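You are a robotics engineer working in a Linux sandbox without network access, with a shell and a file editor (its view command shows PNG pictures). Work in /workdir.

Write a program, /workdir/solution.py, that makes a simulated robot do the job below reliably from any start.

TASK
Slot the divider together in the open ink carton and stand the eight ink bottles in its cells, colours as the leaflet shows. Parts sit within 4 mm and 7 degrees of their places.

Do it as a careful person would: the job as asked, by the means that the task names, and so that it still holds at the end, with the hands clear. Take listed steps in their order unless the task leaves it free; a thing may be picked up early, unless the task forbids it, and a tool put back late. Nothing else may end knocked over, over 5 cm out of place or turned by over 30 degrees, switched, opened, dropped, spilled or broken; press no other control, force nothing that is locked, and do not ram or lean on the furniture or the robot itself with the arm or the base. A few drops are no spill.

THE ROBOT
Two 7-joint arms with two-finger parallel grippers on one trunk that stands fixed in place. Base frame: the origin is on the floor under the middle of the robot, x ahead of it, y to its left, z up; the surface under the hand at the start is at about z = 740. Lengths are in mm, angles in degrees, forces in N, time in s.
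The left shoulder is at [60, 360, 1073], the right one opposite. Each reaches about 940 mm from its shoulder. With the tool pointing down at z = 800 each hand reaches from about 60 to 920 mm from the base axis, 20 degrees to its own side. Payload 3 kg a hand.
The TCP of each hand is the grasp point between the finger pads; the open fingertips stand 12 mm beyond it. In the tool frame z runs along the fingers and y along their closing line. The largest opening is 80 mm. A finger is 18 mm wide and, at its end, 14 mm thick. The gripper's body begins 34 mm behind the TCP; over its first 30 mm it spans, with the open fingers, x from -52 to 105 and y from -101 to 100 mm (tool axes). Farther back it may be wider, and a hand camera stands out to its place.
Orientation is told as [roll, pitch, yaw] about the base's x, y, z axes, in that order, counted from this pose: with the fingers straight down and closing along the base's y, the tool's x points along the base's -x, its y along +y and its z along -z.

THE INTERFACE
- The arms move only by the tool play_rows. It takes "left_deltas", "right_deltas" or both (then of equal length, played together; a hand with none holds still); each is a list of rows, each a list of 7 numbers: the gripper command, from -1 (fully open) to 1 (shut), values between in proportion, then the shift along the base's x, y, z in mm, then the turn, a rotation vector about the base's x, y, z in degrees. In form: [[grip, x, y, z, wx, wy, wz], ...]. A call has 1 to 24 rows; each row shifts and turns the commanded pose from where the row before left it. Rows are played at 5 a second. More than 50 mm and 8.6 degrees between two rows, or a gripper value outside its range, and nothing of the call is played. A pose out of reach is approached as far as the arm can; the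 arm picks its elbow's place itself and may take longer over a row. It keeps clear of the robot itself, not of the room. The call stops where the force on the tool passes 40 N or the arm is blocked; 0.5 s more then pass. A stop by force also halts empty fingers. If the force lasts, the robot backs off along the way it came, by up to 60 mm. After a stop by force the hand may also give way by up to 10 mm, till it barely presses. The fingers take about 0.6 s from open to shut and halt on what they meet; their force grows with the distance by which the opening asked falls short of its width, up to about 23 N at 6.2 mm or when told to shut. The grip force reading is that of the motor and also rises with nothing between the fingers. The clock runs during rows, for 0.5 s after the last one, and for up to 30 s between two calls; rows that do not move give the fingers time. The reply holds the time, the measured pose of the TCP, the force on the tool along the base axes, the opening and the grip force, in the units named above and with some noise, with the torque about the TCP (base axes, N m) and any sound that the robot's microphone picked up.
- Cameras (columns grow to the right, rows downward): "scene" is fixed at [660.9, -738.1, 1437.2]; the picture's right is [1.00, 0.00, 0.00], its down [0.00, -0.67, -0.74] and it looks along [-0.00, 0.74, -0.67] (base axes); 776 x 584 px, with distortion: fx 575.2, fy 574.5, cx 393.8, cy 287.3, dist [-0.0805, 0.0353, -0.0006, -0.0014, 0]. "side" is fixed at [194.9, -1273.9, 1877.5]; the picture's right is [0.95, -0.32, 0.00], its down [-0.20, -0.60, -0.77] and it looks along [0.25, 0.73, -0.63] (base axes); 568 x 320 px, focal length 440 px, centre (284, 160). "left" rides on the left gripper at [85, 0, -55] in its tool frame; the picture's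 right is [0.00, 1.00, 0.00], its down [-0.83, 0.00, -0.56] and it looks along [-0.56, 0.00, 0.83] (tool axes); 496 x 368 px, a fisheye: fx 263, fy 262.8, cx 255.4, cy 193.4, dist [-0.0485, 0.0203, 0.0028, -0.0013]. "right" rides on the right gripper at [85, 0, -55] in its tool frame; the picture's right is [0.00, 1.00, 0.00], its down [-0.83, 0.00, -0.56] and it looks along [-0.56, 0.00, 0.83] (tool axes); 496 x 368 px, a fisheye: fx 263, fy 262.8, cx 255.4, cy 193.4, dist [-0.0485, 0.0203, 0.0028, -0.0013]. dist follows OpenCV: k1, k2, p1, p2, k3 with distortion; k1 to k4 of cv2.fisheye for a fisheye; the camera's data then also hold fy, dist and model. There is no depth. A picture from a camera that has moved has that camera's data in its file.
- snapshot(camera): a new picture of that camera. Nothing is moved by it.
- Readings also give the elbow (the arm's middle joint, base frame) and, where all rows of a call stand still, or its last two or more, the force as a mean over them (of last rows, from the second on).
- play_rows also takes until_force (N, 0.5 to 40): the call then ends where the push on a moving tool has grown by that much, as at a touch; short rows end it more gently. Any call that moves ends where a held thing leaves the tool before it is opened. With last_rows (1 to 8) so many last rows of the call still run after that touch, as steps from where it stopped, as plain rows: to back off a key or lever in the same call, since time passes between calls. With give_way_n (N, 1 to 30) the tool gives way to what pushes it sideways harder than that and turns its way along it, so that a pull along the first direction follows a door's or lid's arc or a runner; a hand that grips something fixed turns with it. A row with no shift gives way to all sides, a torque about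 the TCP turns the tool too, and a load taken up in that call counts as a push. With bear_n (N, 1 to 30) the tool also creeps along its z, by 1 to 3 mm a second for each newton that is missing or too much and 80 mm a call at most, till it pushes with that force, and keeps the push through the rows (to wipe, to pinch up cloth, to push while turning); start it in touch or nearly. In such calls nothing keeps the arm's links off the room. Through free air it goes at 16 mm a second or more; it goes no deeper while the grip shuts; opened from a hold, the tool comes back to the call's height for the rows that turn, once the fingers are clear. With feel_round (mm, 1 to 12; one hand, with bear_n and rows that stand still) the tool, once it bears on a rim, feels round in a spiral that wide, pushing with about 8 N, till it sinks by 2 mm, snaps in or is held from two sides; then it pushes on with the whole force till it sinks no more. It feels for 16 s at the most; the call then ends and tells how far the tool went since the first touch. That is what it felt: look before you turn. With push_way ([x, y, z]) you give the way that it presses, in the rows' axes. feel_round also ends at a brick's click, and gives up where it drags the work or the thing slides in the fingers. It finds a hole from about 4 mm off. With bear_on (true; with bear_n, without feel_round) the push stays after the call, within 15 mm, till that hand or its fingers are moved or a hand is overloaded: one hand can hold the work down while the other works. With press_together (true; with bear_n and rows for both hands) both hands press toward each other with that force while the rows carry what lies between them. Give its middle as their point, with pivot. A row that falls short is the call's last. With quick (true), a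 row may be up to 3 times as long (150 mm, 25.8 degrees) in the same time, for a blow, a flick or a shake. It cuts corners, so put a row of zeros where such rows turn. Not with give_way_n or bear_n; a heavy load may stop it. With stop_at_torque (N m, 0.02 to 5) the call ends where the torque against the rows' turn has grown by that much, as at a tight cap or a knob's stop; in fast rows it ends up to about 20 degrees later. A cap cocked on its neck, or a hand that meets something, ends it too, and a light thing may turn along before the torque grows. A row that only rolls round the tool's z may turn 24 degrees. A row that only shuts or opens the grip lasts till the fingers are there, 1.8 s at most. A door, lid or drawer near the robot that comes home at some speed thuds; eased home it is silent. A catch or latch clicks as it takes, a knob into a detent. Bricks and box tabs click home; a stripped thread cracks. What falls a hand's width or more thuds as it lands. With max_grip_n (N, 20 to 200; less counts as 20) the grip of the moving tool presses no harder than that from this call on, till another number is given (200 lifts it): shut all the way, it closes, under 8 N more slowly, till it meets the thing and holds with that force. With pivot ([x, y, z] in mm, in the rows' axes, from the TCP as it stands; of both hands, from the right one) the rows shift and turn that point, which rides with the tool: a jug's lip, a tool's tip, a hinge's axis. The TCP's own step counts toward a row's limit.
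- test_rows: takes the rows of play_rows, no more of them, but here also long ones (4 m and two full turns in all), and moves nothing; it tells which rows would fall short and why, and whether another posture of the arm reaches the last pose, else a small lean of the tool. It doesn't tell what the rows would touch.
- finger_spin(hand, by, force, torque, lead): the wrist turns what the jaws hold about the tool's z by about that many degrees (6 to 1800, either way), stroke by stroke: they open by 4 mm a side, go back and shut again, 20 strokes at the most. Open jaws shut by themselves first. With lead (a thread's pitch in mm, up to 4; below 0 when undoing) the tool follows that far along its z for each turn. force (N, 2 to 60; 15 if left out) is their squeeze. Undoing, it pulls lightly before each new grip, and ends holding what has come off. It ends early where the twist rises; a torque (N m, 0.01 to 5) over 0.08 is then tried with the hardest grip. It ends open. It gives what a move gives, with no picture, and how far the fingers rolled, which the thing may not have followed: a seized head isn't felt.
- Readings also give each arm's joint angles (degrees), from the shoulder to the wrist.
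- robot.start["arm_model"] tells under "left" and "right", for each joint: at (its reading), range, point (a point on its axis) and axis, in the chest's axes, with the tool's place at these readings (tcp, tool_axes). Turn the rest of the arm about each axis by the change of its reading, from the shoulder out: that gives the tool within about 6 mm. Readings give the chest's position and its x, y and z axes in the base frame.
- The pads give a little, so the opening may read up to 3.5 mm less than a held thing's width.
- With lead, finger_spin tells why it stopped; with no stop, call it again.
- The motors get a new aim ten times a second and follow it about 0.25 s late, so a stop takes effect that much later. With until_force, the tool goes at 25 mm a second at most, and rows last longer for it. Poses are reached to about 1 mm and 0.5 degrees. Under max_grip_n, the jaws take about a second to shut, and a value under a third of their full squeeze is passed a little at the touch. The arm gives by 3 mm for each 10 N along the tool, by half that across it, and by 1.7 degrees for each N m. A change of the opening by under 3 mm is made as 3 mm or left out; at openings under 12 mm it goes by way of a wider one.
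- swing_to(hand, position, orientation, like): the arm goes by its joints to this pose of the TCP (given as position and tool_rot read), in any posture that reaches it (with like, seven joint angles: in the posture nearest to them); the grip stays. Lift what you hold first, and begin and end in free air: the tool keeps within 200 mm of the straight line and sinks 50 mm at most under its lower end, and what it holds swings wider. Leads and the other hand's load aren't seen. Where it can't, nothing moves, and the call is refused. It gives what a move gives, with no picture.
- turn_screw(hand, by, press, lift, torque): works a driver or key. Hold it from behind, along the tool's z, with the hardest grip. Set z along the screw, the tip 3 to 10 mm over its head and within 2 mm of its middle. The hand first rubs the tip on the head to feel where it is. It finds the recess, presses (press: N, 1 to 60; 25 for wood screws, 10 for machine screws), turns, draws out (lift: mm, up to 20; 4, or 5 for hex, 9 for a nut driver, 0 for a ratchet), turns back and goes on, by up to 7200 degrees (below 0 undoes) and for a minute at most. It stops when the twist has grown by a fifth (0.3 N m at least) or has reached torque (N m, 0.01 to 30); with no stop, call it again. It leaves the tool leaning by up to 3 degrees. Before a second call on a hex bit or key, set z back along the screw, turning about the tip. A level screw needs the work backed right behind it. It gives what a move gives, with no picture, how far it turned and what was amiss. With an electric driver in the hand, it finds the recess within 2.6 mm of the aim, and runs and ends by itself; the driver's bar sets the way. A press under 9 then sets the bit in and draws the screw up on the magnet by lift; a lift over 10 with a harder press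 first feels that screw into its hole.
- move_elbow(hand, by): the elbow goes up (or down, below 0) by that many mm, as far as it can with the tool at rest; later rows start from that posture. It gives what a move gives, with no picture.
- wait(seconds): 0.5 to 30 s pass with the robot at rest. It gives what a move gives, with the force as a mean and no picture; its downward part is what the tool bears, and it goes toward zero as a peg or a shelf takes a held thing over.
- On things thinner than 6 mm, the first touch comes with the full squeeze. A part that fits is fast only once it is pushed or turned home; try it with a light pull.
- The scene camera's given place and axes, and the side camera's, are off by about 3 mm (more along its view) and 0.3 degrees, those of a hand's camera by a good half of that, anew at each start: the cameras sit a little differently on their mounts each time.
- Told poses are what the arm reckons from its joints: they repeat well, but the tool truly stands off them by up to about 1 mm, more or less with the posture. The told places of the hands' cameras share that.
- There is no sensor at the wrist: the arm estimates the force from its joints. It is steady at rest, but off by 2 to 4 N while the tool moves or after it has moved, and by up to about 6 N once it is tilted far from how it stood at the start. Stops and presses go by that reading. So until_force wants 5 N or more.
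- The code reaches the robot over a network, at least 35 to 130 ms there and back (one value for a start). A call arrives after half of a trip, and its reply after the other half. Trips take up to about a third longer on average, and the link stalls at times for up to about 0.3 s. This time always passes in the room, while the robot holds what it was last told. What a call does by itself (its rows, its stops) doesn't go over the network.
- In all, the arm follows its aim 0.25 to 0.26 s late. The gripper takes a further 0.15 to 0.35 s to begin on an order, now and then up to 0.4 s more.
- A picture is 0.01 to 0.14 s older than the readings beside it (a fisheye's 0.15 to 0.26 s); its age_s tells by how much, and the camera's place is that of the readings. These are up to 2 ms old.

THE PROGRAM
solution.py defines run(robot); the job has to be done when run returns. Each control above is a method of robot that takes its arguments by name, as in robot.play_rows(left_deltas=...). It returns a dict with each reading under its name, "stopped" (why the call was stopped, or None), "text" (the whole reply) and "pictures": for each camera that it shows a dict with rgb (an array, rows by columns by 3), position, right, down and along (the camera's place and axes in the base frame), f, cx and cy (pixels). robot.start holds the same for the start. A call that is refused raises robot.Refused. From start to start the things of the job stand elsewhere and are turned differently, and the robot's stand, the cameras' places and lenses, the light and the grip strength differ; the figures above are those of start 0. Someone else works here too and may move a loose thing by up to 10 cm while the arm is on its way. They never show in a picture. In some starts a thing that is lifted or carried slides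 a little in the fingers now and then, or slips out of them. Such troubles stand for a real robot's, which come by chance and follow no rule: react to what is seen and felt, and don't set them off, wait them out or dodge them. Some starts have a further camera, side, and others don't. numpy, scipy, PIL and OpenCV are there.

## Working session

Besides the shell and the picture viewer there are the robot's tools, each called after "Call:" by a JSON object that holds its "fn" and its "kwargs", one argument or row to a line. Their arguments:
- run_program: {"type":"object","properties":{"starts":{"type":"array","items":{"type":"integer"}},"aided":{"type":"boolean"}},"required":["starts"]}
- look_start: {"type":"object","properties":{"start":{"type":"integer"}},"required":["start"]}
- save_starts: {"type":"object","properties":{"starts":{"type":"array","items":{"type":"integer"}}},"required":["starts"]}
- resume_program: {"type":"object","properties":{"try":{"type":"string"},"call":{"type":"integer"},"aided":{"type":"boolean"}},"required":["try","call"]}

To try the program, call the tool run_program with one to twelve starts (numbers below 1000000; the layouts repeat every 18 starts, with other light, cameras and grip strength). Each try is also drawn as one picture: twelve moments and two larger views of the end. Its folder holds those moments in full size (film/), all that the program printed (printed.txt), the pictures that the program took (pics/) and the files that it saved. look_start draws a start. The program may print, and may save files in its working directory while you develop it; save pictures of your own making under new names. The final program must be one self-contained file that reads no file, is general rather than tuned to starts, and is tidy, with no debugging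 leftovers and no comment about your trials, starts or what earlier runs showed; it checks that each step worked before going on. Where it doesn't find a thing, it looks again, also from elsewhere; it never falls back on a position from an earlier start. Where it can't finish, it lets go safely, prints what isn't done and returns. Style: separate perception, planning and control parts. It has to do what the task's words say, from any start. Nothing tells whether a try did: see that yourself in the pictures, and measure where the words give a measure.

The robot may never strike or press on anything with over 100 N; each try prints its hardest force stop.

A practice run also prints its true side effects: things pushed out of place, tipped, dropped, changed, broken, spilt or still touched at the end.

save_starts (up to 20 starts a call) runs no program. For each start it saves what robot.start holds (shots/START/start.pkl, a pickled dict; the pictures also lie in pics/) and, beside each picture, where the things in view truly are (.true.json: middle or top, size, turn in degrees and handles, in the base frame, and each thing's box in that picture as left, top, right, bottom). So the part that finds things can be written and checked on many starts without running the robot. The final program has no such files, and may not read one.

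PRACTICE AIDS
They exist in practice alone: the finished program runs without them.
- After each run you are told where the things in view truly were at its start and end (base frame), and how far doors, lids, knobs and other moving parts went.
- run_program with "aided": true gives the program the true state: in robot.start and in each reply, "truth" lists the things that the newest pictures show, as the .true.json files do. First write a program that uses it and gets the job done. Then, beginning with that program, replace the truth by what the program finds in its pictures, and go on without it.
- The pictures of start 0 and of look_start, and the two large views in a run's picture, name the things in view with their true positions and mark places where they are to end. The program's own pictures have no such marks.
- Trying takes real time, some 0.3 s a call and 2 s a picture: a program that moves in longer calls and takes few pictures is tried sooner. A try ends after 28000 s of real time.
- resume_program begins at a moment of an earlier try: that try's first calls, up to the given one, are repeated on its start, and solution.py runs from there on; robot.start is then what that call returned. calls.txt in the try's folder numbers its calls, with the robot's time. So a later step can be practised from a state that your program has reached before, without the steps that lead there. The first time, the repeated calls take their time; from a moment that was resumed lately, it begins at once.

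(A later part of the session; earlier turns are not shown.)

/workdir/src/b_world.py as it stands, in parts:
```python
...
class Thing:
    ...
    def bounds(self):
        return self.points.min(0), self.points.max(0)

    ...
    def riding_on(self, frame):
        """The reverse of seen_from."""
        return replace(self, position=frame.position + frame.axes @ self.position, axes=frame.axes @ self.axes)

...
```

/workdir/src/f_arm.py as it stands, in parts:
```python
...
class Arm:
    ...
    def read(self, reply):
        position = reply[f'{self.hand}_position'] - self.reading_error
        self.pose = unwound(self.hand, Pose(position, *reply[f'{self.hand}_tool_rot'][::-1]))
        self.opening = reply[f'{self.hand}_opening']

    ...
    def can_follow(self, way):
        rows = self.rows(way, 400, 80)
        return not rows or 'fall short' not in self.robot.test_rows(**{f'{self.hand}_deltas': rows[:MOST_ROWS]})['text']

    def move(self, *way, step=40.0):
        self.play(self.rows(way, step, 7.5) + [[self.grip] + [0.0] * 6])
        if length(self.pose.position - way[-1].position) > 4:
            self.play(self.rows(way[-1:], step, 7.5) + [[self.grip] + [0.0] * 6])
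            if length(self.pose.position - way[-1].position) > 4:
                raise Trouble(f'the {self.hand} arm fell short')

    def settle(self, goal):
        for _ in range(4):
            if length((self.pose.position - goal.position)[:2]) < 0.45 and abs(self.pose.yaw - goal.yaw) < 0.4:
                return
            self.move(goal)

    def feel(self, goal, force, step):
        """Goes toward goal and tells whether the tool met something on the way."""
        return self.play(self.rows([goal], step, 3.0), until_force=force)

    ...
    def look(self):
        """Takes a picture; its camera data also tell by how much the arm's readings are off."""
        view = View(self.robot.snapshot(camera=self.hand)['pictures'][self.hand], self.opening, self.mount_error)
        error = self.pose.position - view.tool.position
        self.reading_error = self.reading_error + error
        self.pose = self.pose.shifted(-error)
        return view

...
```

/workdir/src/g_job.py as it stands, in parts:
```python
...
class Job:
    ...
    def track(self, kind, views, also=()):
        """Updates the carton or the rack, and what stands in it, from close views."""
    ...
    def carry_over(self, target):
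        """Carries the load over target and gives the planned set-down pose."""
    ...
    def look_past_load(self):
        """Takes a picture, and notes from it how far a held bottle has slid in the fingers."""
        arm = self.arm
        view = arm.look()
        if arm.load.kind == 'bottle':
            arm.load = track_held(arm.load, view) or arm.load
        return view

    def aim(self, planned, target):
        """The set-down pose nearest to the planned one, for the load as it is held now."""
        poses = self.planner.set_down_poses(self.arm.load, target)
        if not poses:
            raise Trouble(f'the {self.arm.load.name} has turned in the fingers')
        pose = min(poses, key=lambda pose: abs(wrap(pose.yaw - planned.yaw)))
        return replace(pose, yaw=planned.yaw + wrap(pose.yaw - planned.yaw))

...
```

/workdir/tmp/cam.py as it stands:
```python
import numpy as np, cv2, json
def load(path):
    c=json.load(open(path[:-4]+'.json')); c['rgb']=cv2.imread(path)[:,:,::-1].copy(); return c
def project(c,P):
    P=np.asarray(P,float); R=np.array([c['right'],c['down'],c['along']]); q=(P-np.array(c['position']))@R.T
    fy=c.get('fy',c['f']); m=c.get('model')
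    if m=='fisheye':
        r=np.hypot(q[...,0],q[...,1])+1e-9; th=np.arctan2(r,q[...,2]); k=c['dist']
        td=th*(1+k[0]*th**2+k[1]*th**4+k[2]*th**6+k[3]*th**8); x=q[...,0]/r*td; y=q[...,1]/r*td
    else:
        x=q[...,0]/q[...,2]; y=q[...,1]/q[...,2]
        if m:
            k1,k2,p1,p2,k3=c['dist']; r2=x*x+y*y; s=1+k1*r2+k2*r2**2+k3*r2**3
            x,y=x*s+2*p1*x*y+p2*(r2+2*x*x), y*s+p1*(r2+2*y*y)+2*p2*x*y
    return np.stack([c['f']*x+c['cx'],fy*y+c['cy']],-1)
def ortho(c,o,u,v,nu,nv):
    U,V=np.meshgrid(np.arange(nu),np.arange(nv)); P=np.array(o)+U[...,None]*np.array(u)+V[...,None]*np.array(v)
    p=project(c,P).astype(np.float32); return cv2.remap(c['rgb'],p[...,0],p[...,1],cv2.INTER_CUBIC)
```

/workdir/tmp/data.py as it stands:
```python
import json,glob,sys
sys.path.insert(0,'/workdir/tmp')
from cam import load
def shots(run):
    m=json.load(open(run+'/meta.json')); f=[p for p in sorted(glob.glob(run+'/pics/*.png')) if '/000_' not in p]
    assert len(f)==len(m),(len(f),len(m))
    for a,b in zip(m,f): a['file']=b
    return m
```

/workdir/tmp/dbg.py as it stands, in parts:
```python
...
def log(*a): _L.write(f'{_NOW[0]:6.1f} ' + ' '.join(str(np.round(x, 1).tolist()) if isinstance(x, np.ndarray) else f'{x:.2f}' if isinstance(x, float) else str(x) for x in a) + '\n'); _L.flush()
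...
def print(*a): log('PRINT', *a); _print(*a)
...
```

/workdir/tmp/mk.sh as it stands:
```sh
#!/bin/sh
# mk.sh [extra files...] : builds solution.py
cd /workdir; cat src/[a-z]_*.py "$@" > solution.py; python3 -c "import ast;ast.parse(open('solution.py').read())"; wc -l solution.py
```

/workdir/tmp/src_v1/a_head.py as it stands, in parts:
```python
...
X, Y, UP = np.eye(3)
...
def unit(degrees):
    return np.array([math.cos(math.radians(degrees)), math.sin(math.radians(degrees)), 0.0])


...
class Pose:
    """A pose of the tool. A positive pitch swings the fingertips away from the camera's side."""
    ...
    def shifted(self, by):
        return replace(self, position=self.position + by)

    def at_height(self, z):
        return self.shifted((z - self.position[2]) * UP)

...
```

```bash
cd /workdir; cat tmp/lib.py; ls shots | head -30 | tr '\n' ' '; python3 - <<'E'
import json,glob
for s in range(18):
    f=glob.glob(f'shots/{s}/pics/*scene*.true.json')
    if not f: continue
    t=json.load(open(f[0])); t=t if isinstance(t,list) else t.get('things',t)
    o=[]
    for x in t:
        n=x['name']
        if any(k in n for k in('carton','rack','leaflet')): o.append(f"{n[:10]} {[round(c) for c in x.get('centre',x.get('top'))[:2]]} y{x['yaw']:.0f}")
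    b=[x.get('centre') for x in t if 'bottle' in x['name']]
    print(s,'; '.join(o), 'bottles x',round(min(p[0] for p in b)),round(max(p[0] for p in b)),'y',round(min(p[1] for p in b)),round(max(p[1] for p in b)))
E
```

```text
import sys, json, glob, os
sys.path.insert(0,'/workdir/tmp')
from data import shots
from cam import load
_src=''.join(open(f).read() for f in sorted(glob.glob('/workdir/src/[a-z]_*.py')))
exec(compile(_src,'solution','exec'),globals())
RUNS={1:'007_start1',2:'007_start2',0:'009_start0',**{i:f'008_start{i}' for i in range(3,10)},**{i:f'009_start{i}' for i in range(10,18)}}
def run_shots(i): return shots('/workdir/runs/'+RUNS[i])
def mkview(m,err=np.zeros(3)): return View(load(m['file']),m['opening'],err)
def true_things(truth):
    out=[]
    for t in truth:
        n=t['name']; c=np.array(t['centre'],float); A=turn(t['yaw']*UP)
        k='carton' if 'carton' in n else 'rack' if 'rack' in n else 'long' if 'long' in n else 'short' if 'short' in n else 'bottle' if 'bottle' in n else 'leaflet'
        if k=='leaflet':
            if 'leaflet' not in SHAPES: continue
            out.append(resting(k,'paper',c+A@(0,-96.5,0),t['yaw'])); continue
        th=Thing(k,c-(t['size'][2]/2+1)*UP,A,n.split()[0] if k=='bottle' else 'card'); th.tilt_true=t['tilt']; out.append(th)
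    return out
def draw(view,things,scale=2,others=(),col=(0,255,255),im=None,samples=None):
    if im is None: im=cv2.resize(np.clip(view.rgb[:,:,::-1]*1.3,0,255).astype(np.uint8),None,fx=scale,fy=scale,interpolation=cv2.INTER_CUBIC)
    for t in things:
        own=t.shape.outline(t.to_own(view.eye)) if samples is None else samples; P=t.to_base(own[:,:3]); px=view.project(P); seen=np.ones(len(P),bool)
        if samples is None:
            seen=sample(view.free,px)>.5
            for o in (*things,*others): seen&=~o.hides(P,view.eye)
        for u,v in (px[seen]+.5)*scale-.5: cv2.circle(im,(int(u*16),int(v*16)),14,col,-1,cv2.LINE_AA,4)
    return im
def tile(ims,cols,f='/workdir/tmp/m0.jpg'):
    ims=list(ims)
    while len(ims)%cols: ims.append(ims[0]*0)
    cv2.imwrite(f,np.vstack([np.hstack(ims[i:i+cols]) for i in range(0,len(ims),cols)]),[1,90])
np.set_printoptions(suppress=True,precision=2,linewidth=200)
def errs(m):
    return {h:mount_error([mkview(x) for x in m if x['cam']==h and x['tag']=='survey'][:2]) for h in ('left','right')}
0 1 10 11 12 13 14 15 16 17 2 3 4 5 6 7 8 9 0 open ink c [765, -24] y-1; strip rack [606, 226] y-76 bottles x 539 835 y -399 66
1 open ink c [473, -111] y48; strip rack [705, 136] y-51; ink pack l [963, -143] y-92 bottles x 622 769 y -399 -31
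2 open ink c [569, 203] y-133; strip rack [682, 390] y-106; ink pack l [921, 83] y-86 bottles x 571 812 y -291 187
3 open ink c [560, -27] y20; strip rack [546, 284] y-73; ink pack l [912, -29] y-90 bottles x 350 775 y -412 -23
4 open ink c [719, 61] y86; strip rack [524, 221] y-93; ink pack l [908, -3] y-90 bottles x 422 802 y -516 -44
5 open ink c [417, -261] y146; strip rack [566, 157] y-100 bottles x 449 719 y -499 30
6 open ink c [444, 21] y1; strip rack [595, 230] y-65 bottles x 378 755 y -454 45
7 open ink c [437, -46] y-92; strip rack [638, 264] y-94; ink pack l [872, 83] y-85 bottles x 351 810 y -472 137
8 open ink c [565, 44] y-113; strip rack [514, 230] y-85 bottles x 373 748 y -477 -107
9 open ink c [504, 128] y-61; strip rack [610, 324] y-109; ink pack l [915, 79] y-84 bottles x 386 739 y -302 -13
10 open ink c [543, 102] y115; strip rack [532, 343] y-86; ink pack l [824, 125] y-95 bottles x 382 824 y -404 228
11 open ink c [696, 29] y92; strip rack [748, 237] y-83 bottles x 621 883 y -446 0
12 open ink c [772, 162] y153 bottles x 526 820 y -333 13
13 open ink c [590, -170] y-167; strip rack [574, 146] y-111; ink pack l [887, -77] y-92 bottles x 443 725 y -503 -45
14 open ink c [645, -46] y-6; ink pack l [895, -31] y-91; strip rack [526, 207] y-123 bottles x 515 900 y -528 42
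15 open ink c [647, -49] y-85; strip rack [715, 254] y-125; ink pack l [975, 59] y-89 bottles x 455 799 y -391 51
16 open ink c [528, -15] y120; strip rack [570, 202] y-70 bottles x 549 915 y -430 43
17 open ink c [613, -4] y-98; strip rack [615, 214] y-108 bottles x 516 815 y -422 -95
```

```bash
cd /workdir; python3 - <<'E'
import json,re
m=json.load(open('runs/017_start37/meta.json'))
T={}
for l in open('runs/017_start37/log.txt'):
    r=re.match(r'\s*([\d.]+)\s+pic (\d+)',l)
    if r: T[int(r[2])]=float(r[1])
for i,x in enumerate(m):
    if 50<T[i]<335:
        t=[t for t in x['truth'] or [] if 'long' in t['name']]
        c=[t for t in x['truth'] or [] if 'carton' in t['name']]
        if t and (i<18 or T[i]>270): print(i,T[i],x['tag'],[round(c,1) for c in t[0]['centre']],t[0]['yaw'],t[0]['tilt'], c and (c[0]['centre'],c[0]['yaw']))
E
sed -n '/ 296.1/,/ 322.7/p' runs/017_start37/log.txt | cut -c1-200
```

```text
10 59.0 look_past_load [475.0, -111.0, 871.0] -132.0 1 ([473.0, -111.0, 767.0], 48.0)
11 60.8 look_past_load [473.0, -112.0, 825.0] -132.0 0 ([473.0, -111.0, 767.0], 48.0)
12 76.6 look_closely [473.0, -111.0, 768.0] -132.0 0 ([473.0, -111.0, 767.0], 48.0)
13 80.2 look_closely [473.0, -111.0, 768.0] -132.0 0 ([473.0, -111.0, 767.0], 48.0)
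14 83.6 take [473.0, -111.0, 768.0] -132.0 0 ([473.0, -111.0, 767.0], 48.0)
15 104.3 look_round [473.0, -111.0, 768.0] -132.0 0 ([473.0, -111.0, 767.0], 48.0)
16 106.4 look_round [473.0, -111.0, 768.0] -132.0 0 ([473.0, -111.0, 767.0], 48.0)
17 110.0 look_round [473.0, -111.0, 768.0] -132.0 0 ([473.0, -111.0, 767.0], 48.0)
46 270.9 look_closely [473.0, -111.0, 768.0] -132.0 0 ([473.0, -111.0, 767.0], 48.0)
47 273.8 look_closely [473.0, -111.0, 768.0] -132.0 0 ([473.0, -111.0, 767.0], 48.0)
48 280.4 look_closely [473.0, -111.0, 768.0] -132.0 0 ([473.0, -111.0, 767.0], 48.0)
49 287.9 take [473.0, -111.0, 768.0] -132.0 0 ([473.0, -111.0, 767.0], 48.0)
50 300.6 look_past_load [473.0, -111.0, 768.0] -132.0 0 ([473.0, -111.0, 767.0], 48.0)
51 302.4 look_past_load [473.0, -111.0, 768.0] -132.0 0 ([473.0, -111.0, 767.0], 48.0)
52 329.2 look_round [484.0, -120.0, 745.0] -132.0 90 ([474.0, -112.0, 767.0], 48.0)
53 331.2 look_round [484.0, -120.0, 745.0] -132.0 90 ([474.0, -112.0, 767.0], 48.0)
54 334.9 look_round [484.0, -120.0, 745.0] -132.0 90 ([474.0, -112.0, 767.0], 48.0)
 296.1   grasped 2.20
 300.6   pic 50 look_past_load
 300.6   track carton 0.83 [-0.6, -0.1, -0.8] 0.23 err [-0.3, -1.7, -4.8] tilt 0
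 302.4   pic 51 look_past_load
 302.4   track carton 0.75 [0.7, 0.6, 0.1] -0.01 err [0.4, -1.1, -4.8] tilt 0
 309.2   lower True [0.2, -0.3, 0.7]
 318.8   touch 6 [0.0, -0.6, 10.4]
 320.9   touch 15 [0.2, -0.5, 10.3]
 322.7 PRINT the short strip stands 5 mm proud; looking round again
```

```bash
cd /workdir; python3 - <<'E'
import json,re
m=json.load(open('runs/017_start37/meta.json'))
for i in (49,50,51,52):
    print(i,[(t['name'][8:13],t['centre'],t['yaw'],t['tilt']) for t in m[i]['truth'] if 'divider' in t['name']])
E
grep -n "" runs/017_start37/calls.txt | awk -F: '$1>1' | grep -E " (29[5-9]|30[0-9]|31[0-9])\.[0-9]" | cut -c1-220 | head -30
```

```text
49 [('ider ', [473.0, -111.0, 768.0], -132.0, 0), ('vider', [764.0, 183.0, 772.0], 129.0, 1), ('vider', [685.0, 120.0, 772.0], -51.0, 0), ('vider', [724.0, 152.0, 772.0], -51.0, 0)]
50 [('ider ', [473.0, -111.0, 768.0], -132.0, 0), ('vider', [764.0, 183.0, 772.0], 129.0, 0), ('vider', [474.0, -112.0, 870.0], -42.0, 1), ('vider', [724.0, 152.0, 772.0], -51.0, 0)]
51 [('ider ', [473.0, -111.0, 768.0], -132.0, 0), ('vider', [764.0, 183.0, 772.0], 129.0, 0), ('vider', [473.0, -112.0, 825.0], -42.0, 1), ('vider', [724.0, 152.0, 772.0], -51.0, 0)]
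52 [('ider ', [484.0, -120.0, 745.0], -132.0, 90), ('vider', [764.0, 183.0, 772.0], 129.0, 0), ('vider', [474.0, -112.0, 771.0], -42.0, 0), ('vider', [724.0, 152.0, 772.0], -51.0, 0)]
239:239 296.1 s play_rows
240:240 296.2 s test_rows
241:241 298.0 s play_rows
242:242 300.6 s play_rows
243:243 300.7 s snapshot
244:244 302.4 s play_rows
245:245 302.5 s snapshot
246:246 303.6 s play_rows
247:247 304.6 s play_rows
248:248 305.6 s play_rows
249:249 306.6 s play_rows
250:250 309.2 s play_rows
251:251 310.2 s play_rows
252:252 312.2 s play_rows
253:253 313.2 s play_rows
254:254 316.6 s play_rows
255:255 318.8 s play_rows
```

```bash
cd /workdir; cat > solution.py <<'E'
import numpy as np
def run(robot):
    def rep(tag,r):
        s=robot.snapshot(camera='left')
        print(tag,np.round(r['left_position'],1).tolist(),np.round(r['left_wrist_force'],1).tolist(),[(t['name'][:5],t['centre'],t['yaw'],t['tilt']) for t in s['truth'] if ('divider' in t['name'] or 'carton' in t['name']) and t['centre'][1]<0])
    r=robot.start; rep('start',r)
    for i in range(11):
        r=robot.play_rows(left_deltas=[[1,0,0,-4,0,0,0]],until_force=9); rep(i,r)
    r=robot.play_rows(left_deltas=[[1-12/40,0,0,0,0,0,0]]); rep('open',r)
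    r=robot.wait(seconds=1); rep('wait',r)
E
```

```text
(no output)
```

Call:
{"fn": "resume_program", "kwargs": {
  "try": "017_start37",
  "call": 249,
  "aided": true
}}

```text
start 37: the program ran to its end; ended at 320 s after 27 calls; force stops 0; side effects: ink long is still touched; picture: runs/018_start37/film.png
truly, at the start (base frame, mm): open ink carton middle [473.0, -111.0, 767.0], turned 48.0 degrees; long divider strip middle [763.0, 183.0, 772.0], turned -51.0 degrees; short divider strip middle [646.0, 89.0, 772.0], turned -51.0 degrees; short divider strip middle [685.0, 120.0, 772.0], turned -51.0 degrees; short divider strip middle [724.0, 152.0, 772.0], turned -51.0 degrees; black stencil ink bottle middle [769.0, -101.0, 783.0], turned -67.0 degrees; black stencil ink bottle middle [689.0, -394.0, 783.0], turned -158.0 degrees; blue stencil ink bottle middle [638.0, -245.0, 783.0], turned -8.0 degrees; blue stencil ink bottle middle [745.0, -183.0, 783.0], turned 90.0 degrees; red stencil ink bottle middle [650.0, -31.0, 783.0], turned -136.0 degrees; red stencil ink bottle middle [625.0, -105.0, 783.0], turned -161.0 degrees; green stencil ink bottle middle [622.0, -398.0, 783.0], turned -37.0 degrees; green stencil ink bottle middle [671.0, -177.0, 783.0], turned 25.0 degrees; strip rack middle [705.0, 136.0, 751.0], turned -51.0 degrees
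truly, at the end (base frame, mm): open ink carton middle [474.0, -111.0, 767.0], turned 48.0 degrees; long divider strip middle [474.0, -111.0, 768.0], turned -132.0 degrees; short divider strip middle [764.0, 183.0, 772.0], turned 129.0 degrees; short divider strip middle [475.0, -111.0, 768.0], turned -43.0 degrees; short divider strip middle [724.0, 152.0, 772.0], turned -51.0 degrees; black stencil ink bottle middle [769.0, -101.0, 783.0], turned -67.0 degrees; black stencil ink bottle middle [689.0, -394.0, 783.0], turned -158.0 degrees; blue stencil ink bottle middle [638.0, -245.0, 783.0], turned -8.0 degrees; blue stencil ink bottle middle [745.0, -183.0, 783.0], turned 90.0 degrees; red stencil ink bottle middle [650.0, -31.0, 783.0], turned -136.0 degrees; red stencil ink bottle middle [625.0, -105.0, 783.0], turned -161.0 degrees; green stencil ink bottle middle [622.0, -398.0, 783.0], turned -37.0 degrees; green stencil ink bottle middle [671.0, -177.0, 783.0], turned 25.0 degrees; strip rack middle [705.0, 136.0, 751.0], turned -51.0 degrees
, -111.0, 843.8] [-0.5, -1.1, -0.5] [('open ', [473.0, -111.0, 767.0], 48.0, 0), ('long ', [473.0, -111.0, 768.0], -132.0, 0), ('short', [474.0, -111.0, 825.0], -42.0, 1)]
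0 [474.0, -110.7, 840.5] [0.1, -1.0, 0.0] [('open ', [473.0, -111.0, 767.0], 48.0, 0), ('long ', [473.0, -111.0, 768.0], -132.0, 0), ('short', [474.0, -111.0, 822.0], -42.0, 1)]
1 [474.1, -110.9, 836.5] [-0.9, -1.7, 0.2] [('open ', [473.0, -111.0, 767.0], 48.0, 0), ('long ', [473.0, -111.0, 768.0], -132.0, 0), ('short', [474.0, -111.0, 817.0], -42.0, 1)]
2 [473.9, -111.4, 832.3] [-0.8, -2.3, -0.5] [('open ', [473.0, -111.0, 767.0], 48.0, 0), ('long ', [473.0, -111.0, 768.0], -132.0, 0), ('short', [474.0, -112.0, 813.0], -41.0, 1)]
3 [474.0, -111.2, 828.7] [-0.7, -1.8, 0.3] [('open ', [473.0, -111.0, 767.0], 48.0, 0), ('long ', [473.0, -111.0, 768.0], -132.0, 0), ('short', [474.0, -112.0, 810.0], -42.0, 1)]
4 [474.2, -111.2, 824.1] [0.7, -1.0, 0.1] [('open ', [474.0, -111.0, 767.0], 48.0, 0), ('long ', [473.0, -111.0, 768.0], -132.0, 0), ('short', [474.0, -112.0, 805.0], -41.0, 1)]
5 [473.8, -111.0, 819.8] [0.1, -0.7, 1.0] [('open ', [474.0, -111.0, 767.0], 48.0, 0), ('long ', [473.0, -111.0, 768.0], -132.0, 0), ('short', [474.0, -112.0, 801.0], -42.0, 1)]
6 [473.8, -111.4, 816.3] [0.7, -0.6, -0.8] [('open ', [474.0, -111.0, 767.0], 48.0, 0), ('long ', [473.0, -112.0, 768.0], -132.0, 0), ('short', [474.0, -112.0, 797.0], -42.0, 1)]
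7 [474.0, -111.4, 812.2] [0.2, -0.4, -0.2] [('open ', [474.0, -111.0, 767.0], 48.0, 0), ('long ', [473.0, -111.0, 768.0], -132.0, 0), ('short', [474.0, -112.0, 793.0], -42.0, 1)]
8 [473.8, -110.8, 808.1] [0.0, 0.6, 0.0] [('open ', [474.0, -111.0, 767.0], 48.0, 0), ('long ', [473.0, -112.0, 768.0], -132.0, 0), ('short', [474.0, -111.0, 789.0], -41.0, 1)]
9 [473.9, -111.1, 804.3] [0.3, 0.2, 0.8] [('open ', [474.0, -111.0, 767.0], 48.0, 0), ('long ', [474.0, -111.0, 768.0], -132.0, 0), ('short', [474.0, -111.0, 785.0], -42.0, 1)]
10 [474.1, -111.0, 804.3] [0.0, 0.2, 1.5] [('open ', [474.0, -112.0, 767.0], 48.0, 0), ('long ', [474.0, -111.0, 768.0], -132.0, 0), ('short', [474.0, -111.0, 785.0], -41.0, 1)]
open [474.0, -110.9, 804.3] [-0.5, -0.2, -0.2] [('open ', [474.0, -111.0, 767.0], 48.0, 0), ('long ', [474.0, -111.0, 768.0], -132.0, 0), ('short', [475.0, -111.0, 768.0], -43.0, 0)]
wait [474.0, -111.0, 804.3] [-0.5, -0.3, -0.3] [('open ', [474.0, -111.0, 767.0], 48.0, 0), ('long ', [474.0, -111.0, 768.0], -132.0, 0), ('short', [475.0, -111.0, 768.0], -43.0, 0)]
```

```bash
cd /workdir; cat > solution.py <<'E'
import numpy as np
def run(robot):
    def rep(tag,r):
        s=robot.snapshot(camera='left')
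        print(tag,np.round(r['left_position'],1).tolist(),r['left_opening'],[(t['name'][:5],t['centre'],t['yaw'],t['tilt']) for t in s['truth'] if ('divider' in t['name'] or 'carton' in t['name']) and t['centre'][1]<0])
    r=robot.start; rep('start',r)
    r=robot.wait(seconds=1); rep('wait',r)
E
```

```text
(no output)
```

Call:
{"fn": "resume_program", "kwargs": {
  "try": "017_start37",
  "call": 250,
  "aided": true
}}

```text
start 37: the program ran to its end; ended at 311 s after 3 calls; force stops 0; side effects: ink cross1 is still touched; picture: runs/019_start37/film.png
truly, at the start (base frame, mm): open ink carton middle [473.0, -111.0, 767.0], turned 48.0 degrees; long divider strip middle [763.0, 183.0, 772.0], turned -51.0 degrees; short divider strip middle [646.0, 89.0, 772.0], turned -51.0 degrees; short divider strip middle [685.0, 120.0, 772.0], turned -51.0 degrees; short divider strip middle [724.0, 152.0, 772.0], turned -51.0 degrees; black stencil ink bottle middle [769.0, -101.0, 783.0], turned -67.0 degrees; black stencil ink bottle middle [689.0, -394.0, 783.0], turned -158.0 degrees; blue stencil ink bottle middle [638.0, -245.0, 783.0], turned -8.0 degrees; blue stencil ink bottle middle [745.0, -183.0, 783.0], turned 90.0 degrees; red stencil ink bottle middle [650.0, -31.0, 783.0], turned -136.0 degrees; red stencil ink bottle middle [625.0, -105.0, 783.0], turned -161.0 degrees; green stencil ink bottle middle [622.0, -398.0, 783.0], turned -37.0 degrees; green stencil ink bottle middle [671.0, -177.0, 783.0], turned 25.0 degrees; strip rack middle [705.0, 136.0, 751.0], turned -51.0 degrees
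truly, at the end (base frame, mm): open ink carton middle [474.0, -111.0, 767.0], turned 48.0 degrees; long divider strip middle [484.0, -120.0, 745.0], turned -132.0 degrees; short divider strip middle [764.0, 183.0, 772.0], turned 129.0 degrees; short divider strip middle [474.0, -112.0, 787.0], turned -41.0 degrees; short divider strip middle [724.0, 152.0, 772.0], turned -51.0 degrees; black stencil ink bottle middle [769.0, -101.0, 783.0], turned -67.0 degrees; black stencil ink bottle middle [689.0, -394.0, 783.0], turned -158.0 degrees; blue stencil ink bottle middle [638.0, -245.0, 783.0], turned -8.0 degrees; blue stencil ink bottle middle [745.0, -183.0, 783.0], turned 90.0 degrees; red stencil ink bottle middle [650.0, -31.0, 783.0], turned -136.0 degrees; red stencil ink bottle middle [625.0, -105.0, 783.0], turned -161.0 degrees; green stencil ink bottle middle [622.0, -398.0, 783.0], turned -37.0 degrees; green stencil ink bottle middle [671.0, -177.0, 783.0], turned 25.0 degrees; strip rack middle [705.0, 136.0, 751.0], turned -51.0 degrees
start [474.3, -111.6, 805.3] 2.2 [('open ', [474.0, -111.0, 767.0], 48.0, 0), ('long ', [484.0, -120.0, 745.0], -132.0, 90), ('short', [474.0, -112.0, 787.0], -41.0, 1)]
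wait [474.4, -111.5, 805.4] 2.2 [('open ', [474.0, -111.0, 767.0], 48.0, 0), ('long ', [484.0, -120.0, 745.0], -132.0, 90), ('short', [474.0, -112.0, 787.0], -41.0, 1)]
```

```bash
cd /workdir
cat > tmp/x5.py <<'E'

def _setup(robot):
    _CAP['time'] = 900
    rng = np.random.default_rng(int(abs(robot.start['left_position'][0] * 100 + robot.start['right_position'][1] * 7)))
    old = Job.insert
    def tilt():
        t = [t for t in _TRUTH[0] if 'long' in t['name']]
        return t[0]['tilt'] if t else -1
    def insert(self, part, kind):
        if part.kind != 'short': return old(self, part, kind)
        world, arm = self.world, self.arm
        target = lambda: part.riding_on(world.carton)
        over_rim = lambda pose: pose.shifted((world.carton.bounds[1][2] + 8 - arm.load.riding_on(pose).position[2]) * UP)
        pose = self.carry_over(target())
        self.track(kind, [self.look_past_load()])
        arm.move(over_rim(self.aim(pose, target())), step=20)
        for i in range(45):
            self.track(kind, [self.look_past_load()])
            if tilt() > 20: log('TRIAL toppled in raise'); break
            S = _STRATS[i % len(_STRATS)]
            a, c = rng.uniform(-1.5, 1.5, 2)
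            pose = self.aim(pose, target()); pose = pose.shifted(a * unit(pose.yaw) + c * unit(pose.yaw + 90))
            side = unit(pose.yaw + 90)
            if S == 'A':
                arm.settle(over_rim(pose)); t = arm.feel(pose, 9, 4)
            elif S == 'B':
                arm.settle(over_rim(pose)); arm.move(over_rim(pose).shifted(-5 * UP)); t = arm.feel(pose, 9, 1.2)
            else:
                deep = over_rim(pose).shifted(-(8 + 2 + 20) * UP)
                arm.settle(over_rim(pose).shifted(8 * side)); t = arm.feel(deep.shifted(8 * side), 9, 4)
                if not t: t = arm.feel(deep, 9, 2)
                if not t: t = arm.feel(pose, 9, 3)
            dz = arm.pose.position[2] - pose.position[2]
            arm.look()
            log('TRIAL', S, a, c, t, dz, tilt())
            if tilt() > 20: break
            arm.feel(arm.pose.at_height(over_rim(pose).position[2]), 20, 1.6)
        raise SystemExit
    Job.insert = insert
_STRATS = 'ABC'
E
tmp/mk.sh tmp/dbg.py tmp/x5.py
```

```text
1898 solution.py
```

Call:
{"fn": "run_program", "kwargs": {
  "starts": [37,2,3,4,7,8],
  "aided": true
}}

```text
start 37: the program ran to its end; ended at 724 s after 441 calls; force stops 0; side effects: ink cross0 is still touched; picture: runs/020_start37/film.png
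truly, at the start (base frame, mm): open ink carton middle [473.0, -111.0, 767.0], turned 48.0 degrees; long divider strip middle [763.0, 183.0, 772.0], turned -51.0 degrees; short divider strip middle [646.0, 89.0, 772.0], turned -51.0 degrees; short divider strip middle [685.0, 120.0, 772.0], turned -51.0 degrees; short divider strip middle [724.0, 152.0, 772.0], turned -51.0 degrees; black stencil ink bottle middle [769.0, -101.0, 783.0], turned -67.0 degrees; black stencil ink bottle middle [689.0, -394.0, 783.0], turned -158.0 degrees; blue stencil ink bottle middle [638.0, -245.0, 783.0], turned -8.0 degrees; blue stencil ink bottle middle [745.0, -183.0, 783.0], turned 90.0 degrees; red stencil ink bottle middle [650.0, -31.0, 783.0], turned -136.0 degrees; red stencil ink bottle middle [625.0, -105.0, 783.0], turned -161.0 degrees; green stencil ink bottle middle [622.0, -398.0, 783.0], turned -37.0 degrees; green stencil ink bottle middle [671.0, -177.0, 783.0], turned 25.0 degrees; strip rack middle [705.0, 136.0, 751.0], turned -51.0 degrees
truly, at the end (base frame, mm): open ink carton middle [460.0, -115.0, 767.0], turned 49.0 degrees; long divider strip middle [460.0, -115.0, 768.0], turned -131.0 degrees; short divider strip middle [460.0, -115.0, 826.0], turned -41.0 degrees; short divider strip middle [685.0, 120.0, 772.0], turned -51.0 degrees; short divider strip middle [724.0, 151.0, 772.0], turned -51.0 degrees; black stencil ink bottle middle [769.0, -101.0, 783.0], turned -67.0 degrees; black stencil ink bottle middle [689.0, -394.0, 783.0], turned -158.0 degrees; blue stencil ink bottle middle [638.0, -245.0, 783.0], turned -8.0 degrees; blue stencil ink bottle middle [745.0, -183.0, 783.0], turned 90.0 degrees; red stencil ink bottle middle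 [650.0, -31.0, 783.0], turned -136.0 degrees; red stencil ink bottle middle [625.0, -105.0, 783.0], turned -161.0 degrees; green stencil ink bottle middle [622.0, -398.0, 783.0], turned -37.0 degrees; green stencil ink bottle middle [671.0, -177.0, 783.0], turned 25.0 degrees; strip rack middle [704.0, 136.0, 751.0], turned -51.0 degrees
harness time cap

start 2: the program ran to its end; ended at 714 s after 446 calls; force stops 0; side effects: ink cross0 is still touched; picture: runs/020_start2/film.png
truly, at the start (base frame, mm): open ink carton middle [569.0, 203.0, 767.0], turned -133.0 degrees; long divider strip middle [753.0, 369.0, 772.0], turned -106.0 degrees; short divider strip middle [610.0, 412.0, 772.0], turned -106.0 degrees; short divider strip middle [658.0, 398.0, 772.0], turned -106.0 degrees; short divider strip middle [705.0, 383.0, 772.0], turned -106.0 degrees; black stencil ink bottle middle [812.0, -256.0, 783.0], turned -149.0 degrees; black stencil ink bottle middle [682.0, -180.0, 783.0], turned 154.0 degrees; blue stencil ink bottle middle [593.0, 39.0, 783.0], turned 63.0 degrees; blue stencil ink bottle middle [710.0, 19.0, 783.0], turned -139.0 degrees; red stencil ink bottle middle [654.0, -94.0, 783.0], turned -176.0 degrees; red stencil ink bottle middle [707.0, 187.0, 783.0], turned -83.0 degrees; green stencil ink bottle middle [571.0, -291.0, 783.0], turned -67.0 degrees; green stencil ink bottle middle [723.0, -244.0, 783.0], turned 103.0 degrees; strip rack middle [682.0, 390.0, 751.0], turned -106.0 degrees; ink pack leaflet middle [921.0, 83.0, 873.0], turned -86.0 degrees
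truly, at the end (base frame, mm): open ink carton middle [557.0, 214.0, 767.0], turned -132.0 degrees; long divider strip middle [557.0, 215.0, 768.0], turned -131.0 degrees; short divider strip middle [557.0, 214.0, 826.0], turned 139.0 degrees; short divider strip middle [657.0, 398.0, 772.0], turned -106.0 degrees; short divider strip middle [705.0, 384.0, 772.0], turned -106.0 degrees; black stencil ink bottle middle [812.0, -256.0, 783.0], turned -149.0 degrees; black stencil ink bottle middle [682.0, -180.0, 783.0], turned 154.0 degrees; blue stencil ink bottle middle [593.0, 39.0, 783.0], turned 63.0 degrees; blue stencil ink bottle middle [710.0, 19.0, 783.0], turned -139.0 degrees; red stencil ink bottle middle [654.0, -94.0, 783.0], turned -176.0 degrees; red stencil ink bottle middle [707.0, 187.0, 783.0], turned -83.0 degrees; green stencil ink bottle middle [571.0, -291.0, 783.0], turned -67.0 degrees; green stencil ink bottle middle [723.0, -244.0, 783.0], turned 103.0 degrees; strip rack middle [681.0, 391.0, 751.0], turned -106.0 degrees; ink pack leaflet middle [921.0, 83.0, 873.0], turned -86.0 degrees
harness time cap

start 3: the program ran to its end; ended at 499 s after 304 calls; force stops 0; side effects: ink cross0 is still touched; picture: runs/020_start3/film.png
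truly, at the start (base frame, mm): open ink carton middle [560.0, -27.0, 767.0], turned 20.0 degrees; long divider strip middle [618.0, 306.0, 772.0], turned -73.0 degrees; short divider strip middle [474.0, 262.0, 772.0], turned -73.0 degrees; short divider strip middle [522.0, 276.0, 772.0], turned -73.0 degrees; short divider strip middle [570.0, 291.0, 772.0], turned -73.0 degrees; black stencil ink bottle middle [632.0, -412.0, 783.0], turned 126.0 degrees; black stencil ink bottle middle [466.0, -214.0, 783.0], turned -134.0 degrees; blue stencil ink bottle middle [560.0, -132.0, 783.0], turned 164.0 degrees; blue stencil ink bottle middle [446.0, -139.0, 783.0], turned -122.0 degrees; red stencil ink bottle middle [759.0, -23.0, 783.0], turned -139.0 degrees; red stencil ink bottle middle [720.0, -105.0, 783.0], turned -117.0 degrees; green stencil ink bottle middle [775.0, -304.0, 783.0], turned 97.0 degrees; green stencil ink bottle middle [350.0, -161.0, 783.0], turned -115.0 degrees; strip rack middle [546.0, 284.0, 751.0], turned -73.0 degrees; ink pack leaflet middle [912.0, -29.0, 873.0], turned -90.0 degrees
truly, at the end (base frame, mm): open ink carton middle [555.0, -33.0, 767.0], turned 20.0 degrees; long divider strip middle [559.0, -46.0, 745.0], turned 20.0 degrees; short divider strip middle [555.0, -33.0, 784.0], turned -70.0 degrees; short divider strip middle [522.0, 276.0, 772.0], turned -73.0 degrees; short divider strip middle [570.0, 291.0, 772.0], turned -73.0 degrees; black stencil ink bottle middle [632.0, -412.0, 783.0], turned 126.0 degrees; black stencil ink bottle middle [466.0, -214.0, 783.0], turned -134.0 degrees; blue stencil ink bottle middle [560.0, -132.0, 783.0], turned 164.0 degrees; blue stencil ink bottle middle [446.0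, -139.0, 783.0], turned -122.0 degrees; red stencil ink bottle middle [759.0, -23.0, 783.0], turned -139.0 degrees; red stencil ink bottle middle [720.0, -105.0, 783.0], turned -117.0 degrees; green stencil ink bottle middle [775.0, -304.0, 783.0], turned 97.0 degrees; green stencil ink bottle middle [350.0, -161.0, 783.0], turned -115.0 degrees; strip rack middle [546.0, 284.0, 751.0], turned -73.0 degrees; ink pack leaflet middle [912.0, -29.0, 873.0], turned -90.0 degrees
harness time cap

start 4: the program ran to its end; ended at 729 s after 436 calls; force stops 0; side effects: ink cross0 is still touched; picture: runs/020_start4/film.png
truly, at the start (base frame, mm): open ink carton middle [719.0, 61.0, 767.0], turned 86.0 degrees; long divider strip middle [599.0, 218.0, 772.0], turned -93.0 degrees; short divider strip middle [450.0, 225.0, 772.0], turned -93.0 degrees; short divider strip middle [499.0, 222.0, 772.0], turned -93.0 degrees; short divider strip middle [549.0, 220.0, 772.0], turned -93.0 degrees; black stencil ink bottle middle [478.0, -72.0, 783.0], turned 38.0 degrees; black stencil ink bottle middle [625.0, -147.0, 783.0], turned -1.0 degrees; blue stencil ink bottle middle [593.0, -270.0, 783.0], turned -79.0 degrees; blue stencil ink bottle middle [802.0, -373.0, 783.0], turned 150.0 degrees; red stencil ink bottle middle [627.0, -44.0, 783.0], turned 3.0 degrees; red stencil ink bottle middle [708.0, -292.0, 783.0], turned -34.0 degrees; green stencil ink bottle middle [538.0, -516.0, 783.0], turned 111.0 degrees; green stencil ink bottle middle [422.0, -255.0, 783.0], turned -80.0 degrees; strip rack middle [524.0, 221.0, 751.0], turned -93.0 degrees; ink pack leaflet middle [908.0, -3.0, 873.0], turned -90.0 degrees
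truly, at the end (base frame, mm): open ink carton middle [714.0, 42.0, 767.0], turned 87.0 degrees; long divider strip middle [714.0, 42.0, 768.0], turned -94.0 degrees; short divider strip middle [714.0, 42.0, 826.0], turned -3.0 degrees; short divider strip middle [499.0, 222.0, 772.0], turned -93.0 degrees; short divider strip middle [549.0, 220.0, 772.0], turned -93.0 degrees; black stencil ink bottle middle [478.0, -72.0, 783.0], turned 38.0 degrees; black stencil ink bottle middle [625.0, -147.0, 783.0], turned -1.0 degrees; blue stencil ink bottle middle [593.0, -270.0, 783.0], turned -79.0 degrees; blue stencil ink bottle middle [802.0, -373.0, 783.0], turned 150.0 degrees; red stencil ink bottle middle [627.0, -44.0, 783.0], turned 3.0 degrees; red stencil ink bottle middle [708.0, -292.0, 783.0], turned -34.0 degrees; green stencil ink bottle middle [538.0, -516.0, 783.0], turned 111.0 degrees; green stencil ink bottle middle [422.0, -255.0, 783.0], turned -80.0 degrees; ink pack leaflet middle [908.0, -3.0, 873.0], turned -90.0 degrees; strip rack middle [524.0, 221.0, 751.0], turned -93.0 degrees
harness time cap

start 7: the program ran to its end; ended at 753 s after 456 calls; force stops 0; side effects: ink cross0 is still touched; picture: runs/020_start7/film.png
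truly, at the start (base frame, mm): open ink carton middle [437.0, -46.0, 767.0], turned -92.0 degrees; long divider strip middle [713.0, 259.0, 772.0], turned -94.0 degrees; short divider strip middle [564.0, 269.0, 772.0], turned -94.0 degrees; short divider strip middle [614.0, 266.0, 772.0], turned -94.0 degrees; short divider strip middle [663.0, 262.0, 772.0], turned -94.0 degrees; black stencil ink bottle middle [351.0, -268.0, 783.0], turned -119.0 degrees; black stencil ink bottle middle [608.0, 43.0, 783.0], turned -135.0 degrees; blue stencil ink bottle middle [665.0, -123.0, 783.0], turned -152.0 degrees; blue stencil ink bottle middle [669.0, -202.0, 783.0], turned -142.0 degrees; red stencil ink bottle middle [683.0, -280.0, 783.0], turned -156.0 degrees; red stencil ink bottle middle [810.0, -331.0, 783.0], turned -133.0 degrees; green stencil ink bottle middle [612.0, -472.0, 783.0], turned -48.0 degrees; green stencil ink bottle middle [647.0, 137.0, 783.0], turned 84.0 degrees; strip rack middle [638.0, 264.0, 751.0], turned -94.0 degrees; ink pack leaflet middle [872.0, 83.0, 873.0], turned -85.0 degrees
truly, at the end (base frame, mm): open ink carton middle [430.0, -41.0, 767.0], turned -91.0 degrees; long divider strip middle [430.0, -41.0, 768.0], turned -92.0 degrees; short divider strip middle [430.0, -41.0, 825.0], turned -2.0 degrees; short divider strip middle [613.0, 266.0, 772.0], turned -94.0 degrees; short divider strip middle [663.0, 263.0, 772.0], turned -94.0 degrees; black stencil ink bottle middle [351.0, -268.0, 783.0], turned -119.0 degrees; black stencil ink bottle middle [608.0, 43.0, 783.0], turned -135.0 degrees; blue stencil ink bottle middle [665.0, -123.0, 783.0], turned -152.0 degrees; blue stencil ink bottle middle [669.0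, -202.0, 783.0], turned -142.0 degrees; red stencil ink bottle middle [683.0, -280.0, 783.0], turned -156.0 degrees; red stencil ink bottle middle [810.0, -331.0, 783.0], turned -133.0 degrees; green stencil ink bottle middle [612.0, -472.0, 783.0], turned -48.0 degrees; green stencil ink bottle middle [647.0, 137.0, 783.0], turned 84.0 degrees; strip rack middle [638.0, 264.0, 751.0], turned -94.0 degrees; ink pack leaflet middle [872.0, 83.0, 873.0], turned -85.0 degrees
harness time cap

start 8: the program ran to its end; ended at 720 s after 457 calls; force stops 0; side effects: ink cross0 is still touched; picture: runs/020_start8/film.png
truly, at the start (base frame, mm): open ink carton middle [565.0, 44.0, 767.0], turned -113.0 degrees; long divider strip middle [589.0, 236.0, 772.0], turned -85.0 degrees; short divider strip middle [440.0, 224.0, 772.0], turned -85.0 degrees; short divider strip middle [490.0, 228.0, 772.0], turned -85.0 degrees; short divider strip middle [539.0, 232.0, 772.0], turned -85.0 degrees; black stencil ink bottle middle [748.0, -420.0, 783.0], turned -7.0 degrees; black stencil ink bottle middle [483.0, -136.0, 783.0], turned 102.0 degrees; blue stencil ink bottle middle [603.0, -477.0, 783.0], turned 73.0 degrees; blue stencil ink bottle middle [566.0, -107.0, 783.0], turned 101.0 degrees; red stencil ink bottle middle [643.0, -224.0, 783.0], turned 92.0 degrees; red stencil ink bottle middle [724.0, -351.0, 783.0], turned -70.0 degrees; green stencil ink bottle middle [373.0, -189.0, 783.0], turned -88.0 degrees; green stencil ink bottle middle [583.0, -231.0, 783.0], turned 16.0 degrees; strip rack middle [514.0, 230.0, 751.0], turned -85.0 degrees
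truly, at the end (base frame, mm): open ink carton middle [580.0, 30.0, 767.0], turned -112.0 degrees; long divider strip middle [580.0, 30.0, 768.0], turned -112.0 degrees; short divider strip middle [580.0, 30.0, 826.0], turned -22.0 degrees; short divider strip middle [489.0, 228.0, 772.0], turned -85.0 degrees; short divider strip middle [539.0, 232.0, 772.0], turned -85.0 degrees; black stencil ink bottle middle [748.0, -420.0, 783.0], turned -7.0 degrees; black stencil ink bottle middle [483.0, -136.0, 783.0], turned 102.0 degrees; blue stencil ink bottle middle [603.0, -477.0, 783.0], turned 73.0 degrees; blue stencil ink bottle middle [566.0, -107.0, 783.0], turned 101.0 degrees; red stencil ink bottle middle [643.0, -224.0, 783.0], turned 92.0 degrees; red stencil ink bottle middle [724.0, -351.0, 783.0], turned -70.0 degrees; green stencil ink bottle middle [373.0, -189.0, 783.0], turned -88.0 degrees; green stencil ink bottle middle [583.0, -231.0, 783.0], turned 16.0 degrees; strip rack middle [514.0, 230.0, 751.0], turned -85.0 degrees; ink pack leaflet middle [901.0, -39.0, 873.0], turned -93.0 degrees
harness time cap
```

```bash
cd /workdir; grep -h TRIAL runs/020_*/log.txt | awk '{n[$3]++; if($6=="True")t[$3]++; if($8>20){f[$3]++; print} if($8>1&&$8<=20)l[$3]++} END{for(k in n)print k,n[k],"touch",t[k],"toppled",f[k],"lean",l[k]}'; grep -h TRIAL runs/020_*/log.txt | grep True | head -20
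```

```text
 498.9 TRIAL B -1.47 -0.16 False 0.04 90
A 85 touch 3 toppled  lean 1
B 85 touch  toppled 1 lean 
C 84 touch 2 toppled  lean 
 231.2 TRIAL A -1.37 0.04 True 0.29 0
 306.2 TRIAL C 0.11 1.30 True 0.46 0
 465.8 TRIAL C 1.22 -1.47 True 5.98 0
 502.0 TRIAL A 0.30 1.03 True 0.56 1
 627.6 TRIAL A 0.60 -0.47 True 0.01 0
```

```bash
cd /workdir; grep -n " 280\.[0-9] s" runs/017_start37/calls.txt | head -3; cat src/[a-z]_*.py > solution.py; cat >> solution.py <<'E'
def run(robot):
    r=robot.wait(seconds=0.5); print(r['left_joint angles'], r['left_elbow'])
    a=Arm(robot,'left'); P=lambda x,y,z,w:Pose(np.array([x,y,z],float),w)
    a.read(r)
    way=[P(684,120,881,-51),P(684,120,792,-51),P(684,120,890,-51),P(473,-113,890,-42),P(473,-113,804,-42)]
    print(a.can_follow(way))
    for by in (30,100,-30,-60):
        r=robot.move_elbow(hand='left',by=by); a.read(r); print(by,r['time'],r['left_joint angles'], r['left_elbow'],r['text'][:100].split('\n')[0],a.can_follow(way))
E
python3 - <<'E'
import pickle
s=pickle.load(open('/workdir/shots/1/start.pkl','rb'))
for h in('left','right'):
    m=s['arm_model'][h]; print([j['range'] for j in m['joints']] if 'joints' in m else m)
E
```

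```text
213:213 280.4 s play_rows
214:214 280.5 s snapshot
{'at': [19.04, -4.33, 4.88, 120.49, 0.4, 63.78, 23.74], 'range': [[-164.0, 164.0], [-99.0, 99.0], [-164.0, 164.0], [6.0, 174.0], [-164.0, 164.0], [-33.0, 179.0], [-209.0, 119.0]], 'point': [[60.0, 360.0, 0.0], [60.0, 360.0, 0.0], [37.5, 367.8, 315.1], [112.7, 334.4, 321.3], [461.2, 180.5, 226.0], [461.2, 180.5, 226.0], [541.9, 145.1, 119.0]], 'axis': [[0.0, 0.0, -1.0], [0.3262, 0.9453, 0.0], [0.0713, -0.0246, -0.9972], [0.4053, 0.9142, 0.0064], [-0.8216, 0.3611, 0.4411], [0.4025, 0.9154, 0.0002], [-0.0008, 0.0002, 1.0]], 'slides': [False, False, False, False, False, False, False], 'tcp': [542.0, 145.1, 19.0], 'tool_axes': [[-1.0, -0.0002, -0.0008], [-0.0002, 1.0, -0.0002], [0.0008, -0.0002, -1.0]]}
{'at': [3.73, 3.14, -0.06, 122.65, 0.07, 54.16, 3.63], 'range': [[-164.0, 164.0], [-99.0, 99.0], [-164.0, 164.0], [6.0, 174.0], [-164.0, 164.0], [-33.0, 179.0], [-209.0, 119.0]], 'point': [[60.0, -360.0, 0.0], [60.0, -360.0, 0.0], [77.3, -358.9, 315.5], [159.5, -353.6, 311.0], [518.5, -330.5, 153.3], [518.5, -330.5, 153.3], [606.4, -324.9, 46.4]], 'axis': [[0.0, 0.0, 1.0], [-0.0651, 0.9979, 0.0], [0.0547, 0.0036, 0.9985], [-0.0641, 0.9979, -0.0001], [0.8095, 0.052, -0.5849], [-0.0634, 0.998, 0.0009], [0.0007, 0.001, -1.0]], 'slides': [False, False, False, False, False, False, False], 'tcp': [606.4, -324.8, -53.6], 'tool_axes': [[-1.0, 0.0, -0.0007], [0.0, 1.0, 0.001], [0.0007, 0.001, -1.0]]}
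```

Call:
{"fn": "resume_program", "kwargs": {
  "try": "017_start37",
  "call": 214
}}

```text
start 37: the program ran to its end; ended at 287 s after 10 calls; force stops 0; side effects: none; picture: runs/021_start37/film.png
truly, at the start (base frame, mm): open ink carton middle [473.0, -111.0, 767.0], turned 48.0 degrees; long divider strip middle [763.0, 183.0, 772.0], turned -51.0 degrees; short divider strip middle [646.0, 89.0, 772.0], turned -51.0 degrees; short divider strip middle [685.0, 120.0, 772.0], turned -51.0 degrees; short divider strip middle [724.0, 152.0, 772.0], turned -51.0 degrees; black stencil ink bottle middle [769.0, -101.0, 783.0], turned -67.0 degrees; black stencil ink bottle middle [689.0, -394.0, 783.0], turned -158.0 degrees; blue stencil ink bottle middle [638.0, -245.0, 783.0], turned -8.0 degrees; blue stencil ink bottle middle [745.0, -183.0, 783.0], turned 90.0 degrees; red stencil ink bottle middle [650.0, -31.0, 783.0], turned -136.0 degrees; red stencil ink bottle middle [625.0, -105.0, 783.0], turned -161.0 degrees; green stencil ink bottle middle [622.0, -398.0, 783.0], turned -37.0 degrees; green stencil ink bottle middle [671.0, -177.0, 783.0], turned 25.0 degrees; strip rack middle [705.0, 136.0, 751.0], turned -51.0 degrees
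truly, at the end (base frame, mm): open ink carton middle [473.0, -111.0, 767.0], turned 48.0 degrees; long divider strip middle [473.0, -111.0, 768.0], turned -132.0 degrees; short divider strip middle [764.0, 183.0, 772.0], turned 129.0 degrees; short divider strip middle [685.0, 120.0, 772.0], turned -51.0 degrees; short divider strip middle [724.0, 152.0, 772.0], turned -51.0 degrees; black stencil ink bottle middle [769.0, -101.0, 783.0], turned -67.0 degrees; black stencil ink bottle middle [689.0, -394.0, 783.0], turned -158.0 degrees; blue stencil ink bottle middle [638.0, -245.0, 783.0], turned -8.0 degrees; blue stencil ink bottle middle [745.0, -183.0, 783.0], turned 90.0 degrees; red stencil ink bottle middle [650.0, -31.0, 783.0], turned -136.0 degrees; red stencil ink bottle middle [625.0, -105.0, 783.0], turned -161.0 degrees; green stencil ink bottle middle [622.0, -398.0, 783.0], turned -37.0 degrees; green stencil ink bottle middle [671.0, -177.0, 783.0], turned 25.0 degrees; strip rack middle [705.0, 136.0, 751.0], turned -51.0 degrees; ink pack leaflet middle [963.0, -142.0, 873.0], turned -92.0 degrees
[148.1, -60.6, -111.4, 98.6, -77.8, 66.4, -88.4] [346.9, 448.0, 1202.0]
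False
30 282.8 [152.1, -53.2, -119.3, 99.1, -69.9, 59.7, -90.1] [339.0, 426.0, 1230.0] time: 282.8 False
100 284.1 [163.3, -42.0, -136.3, 100.5, -54.5, 49.0, -95.5] [321.9, 378.8, 1268.0] time: 284.1 False
-30 285.4 [153.9, -50.8, -122.4, 99.3, -67.0, 57.4, -90.9] [335.9, 417.0, 1239.0] time: 285.4 False
-60 286.7 [146.3, -65.4, -107.0, 98.4, -82.6, 70.8, -87.8] [350.9, 459.0, 1182.8] time: 286.7 False
```

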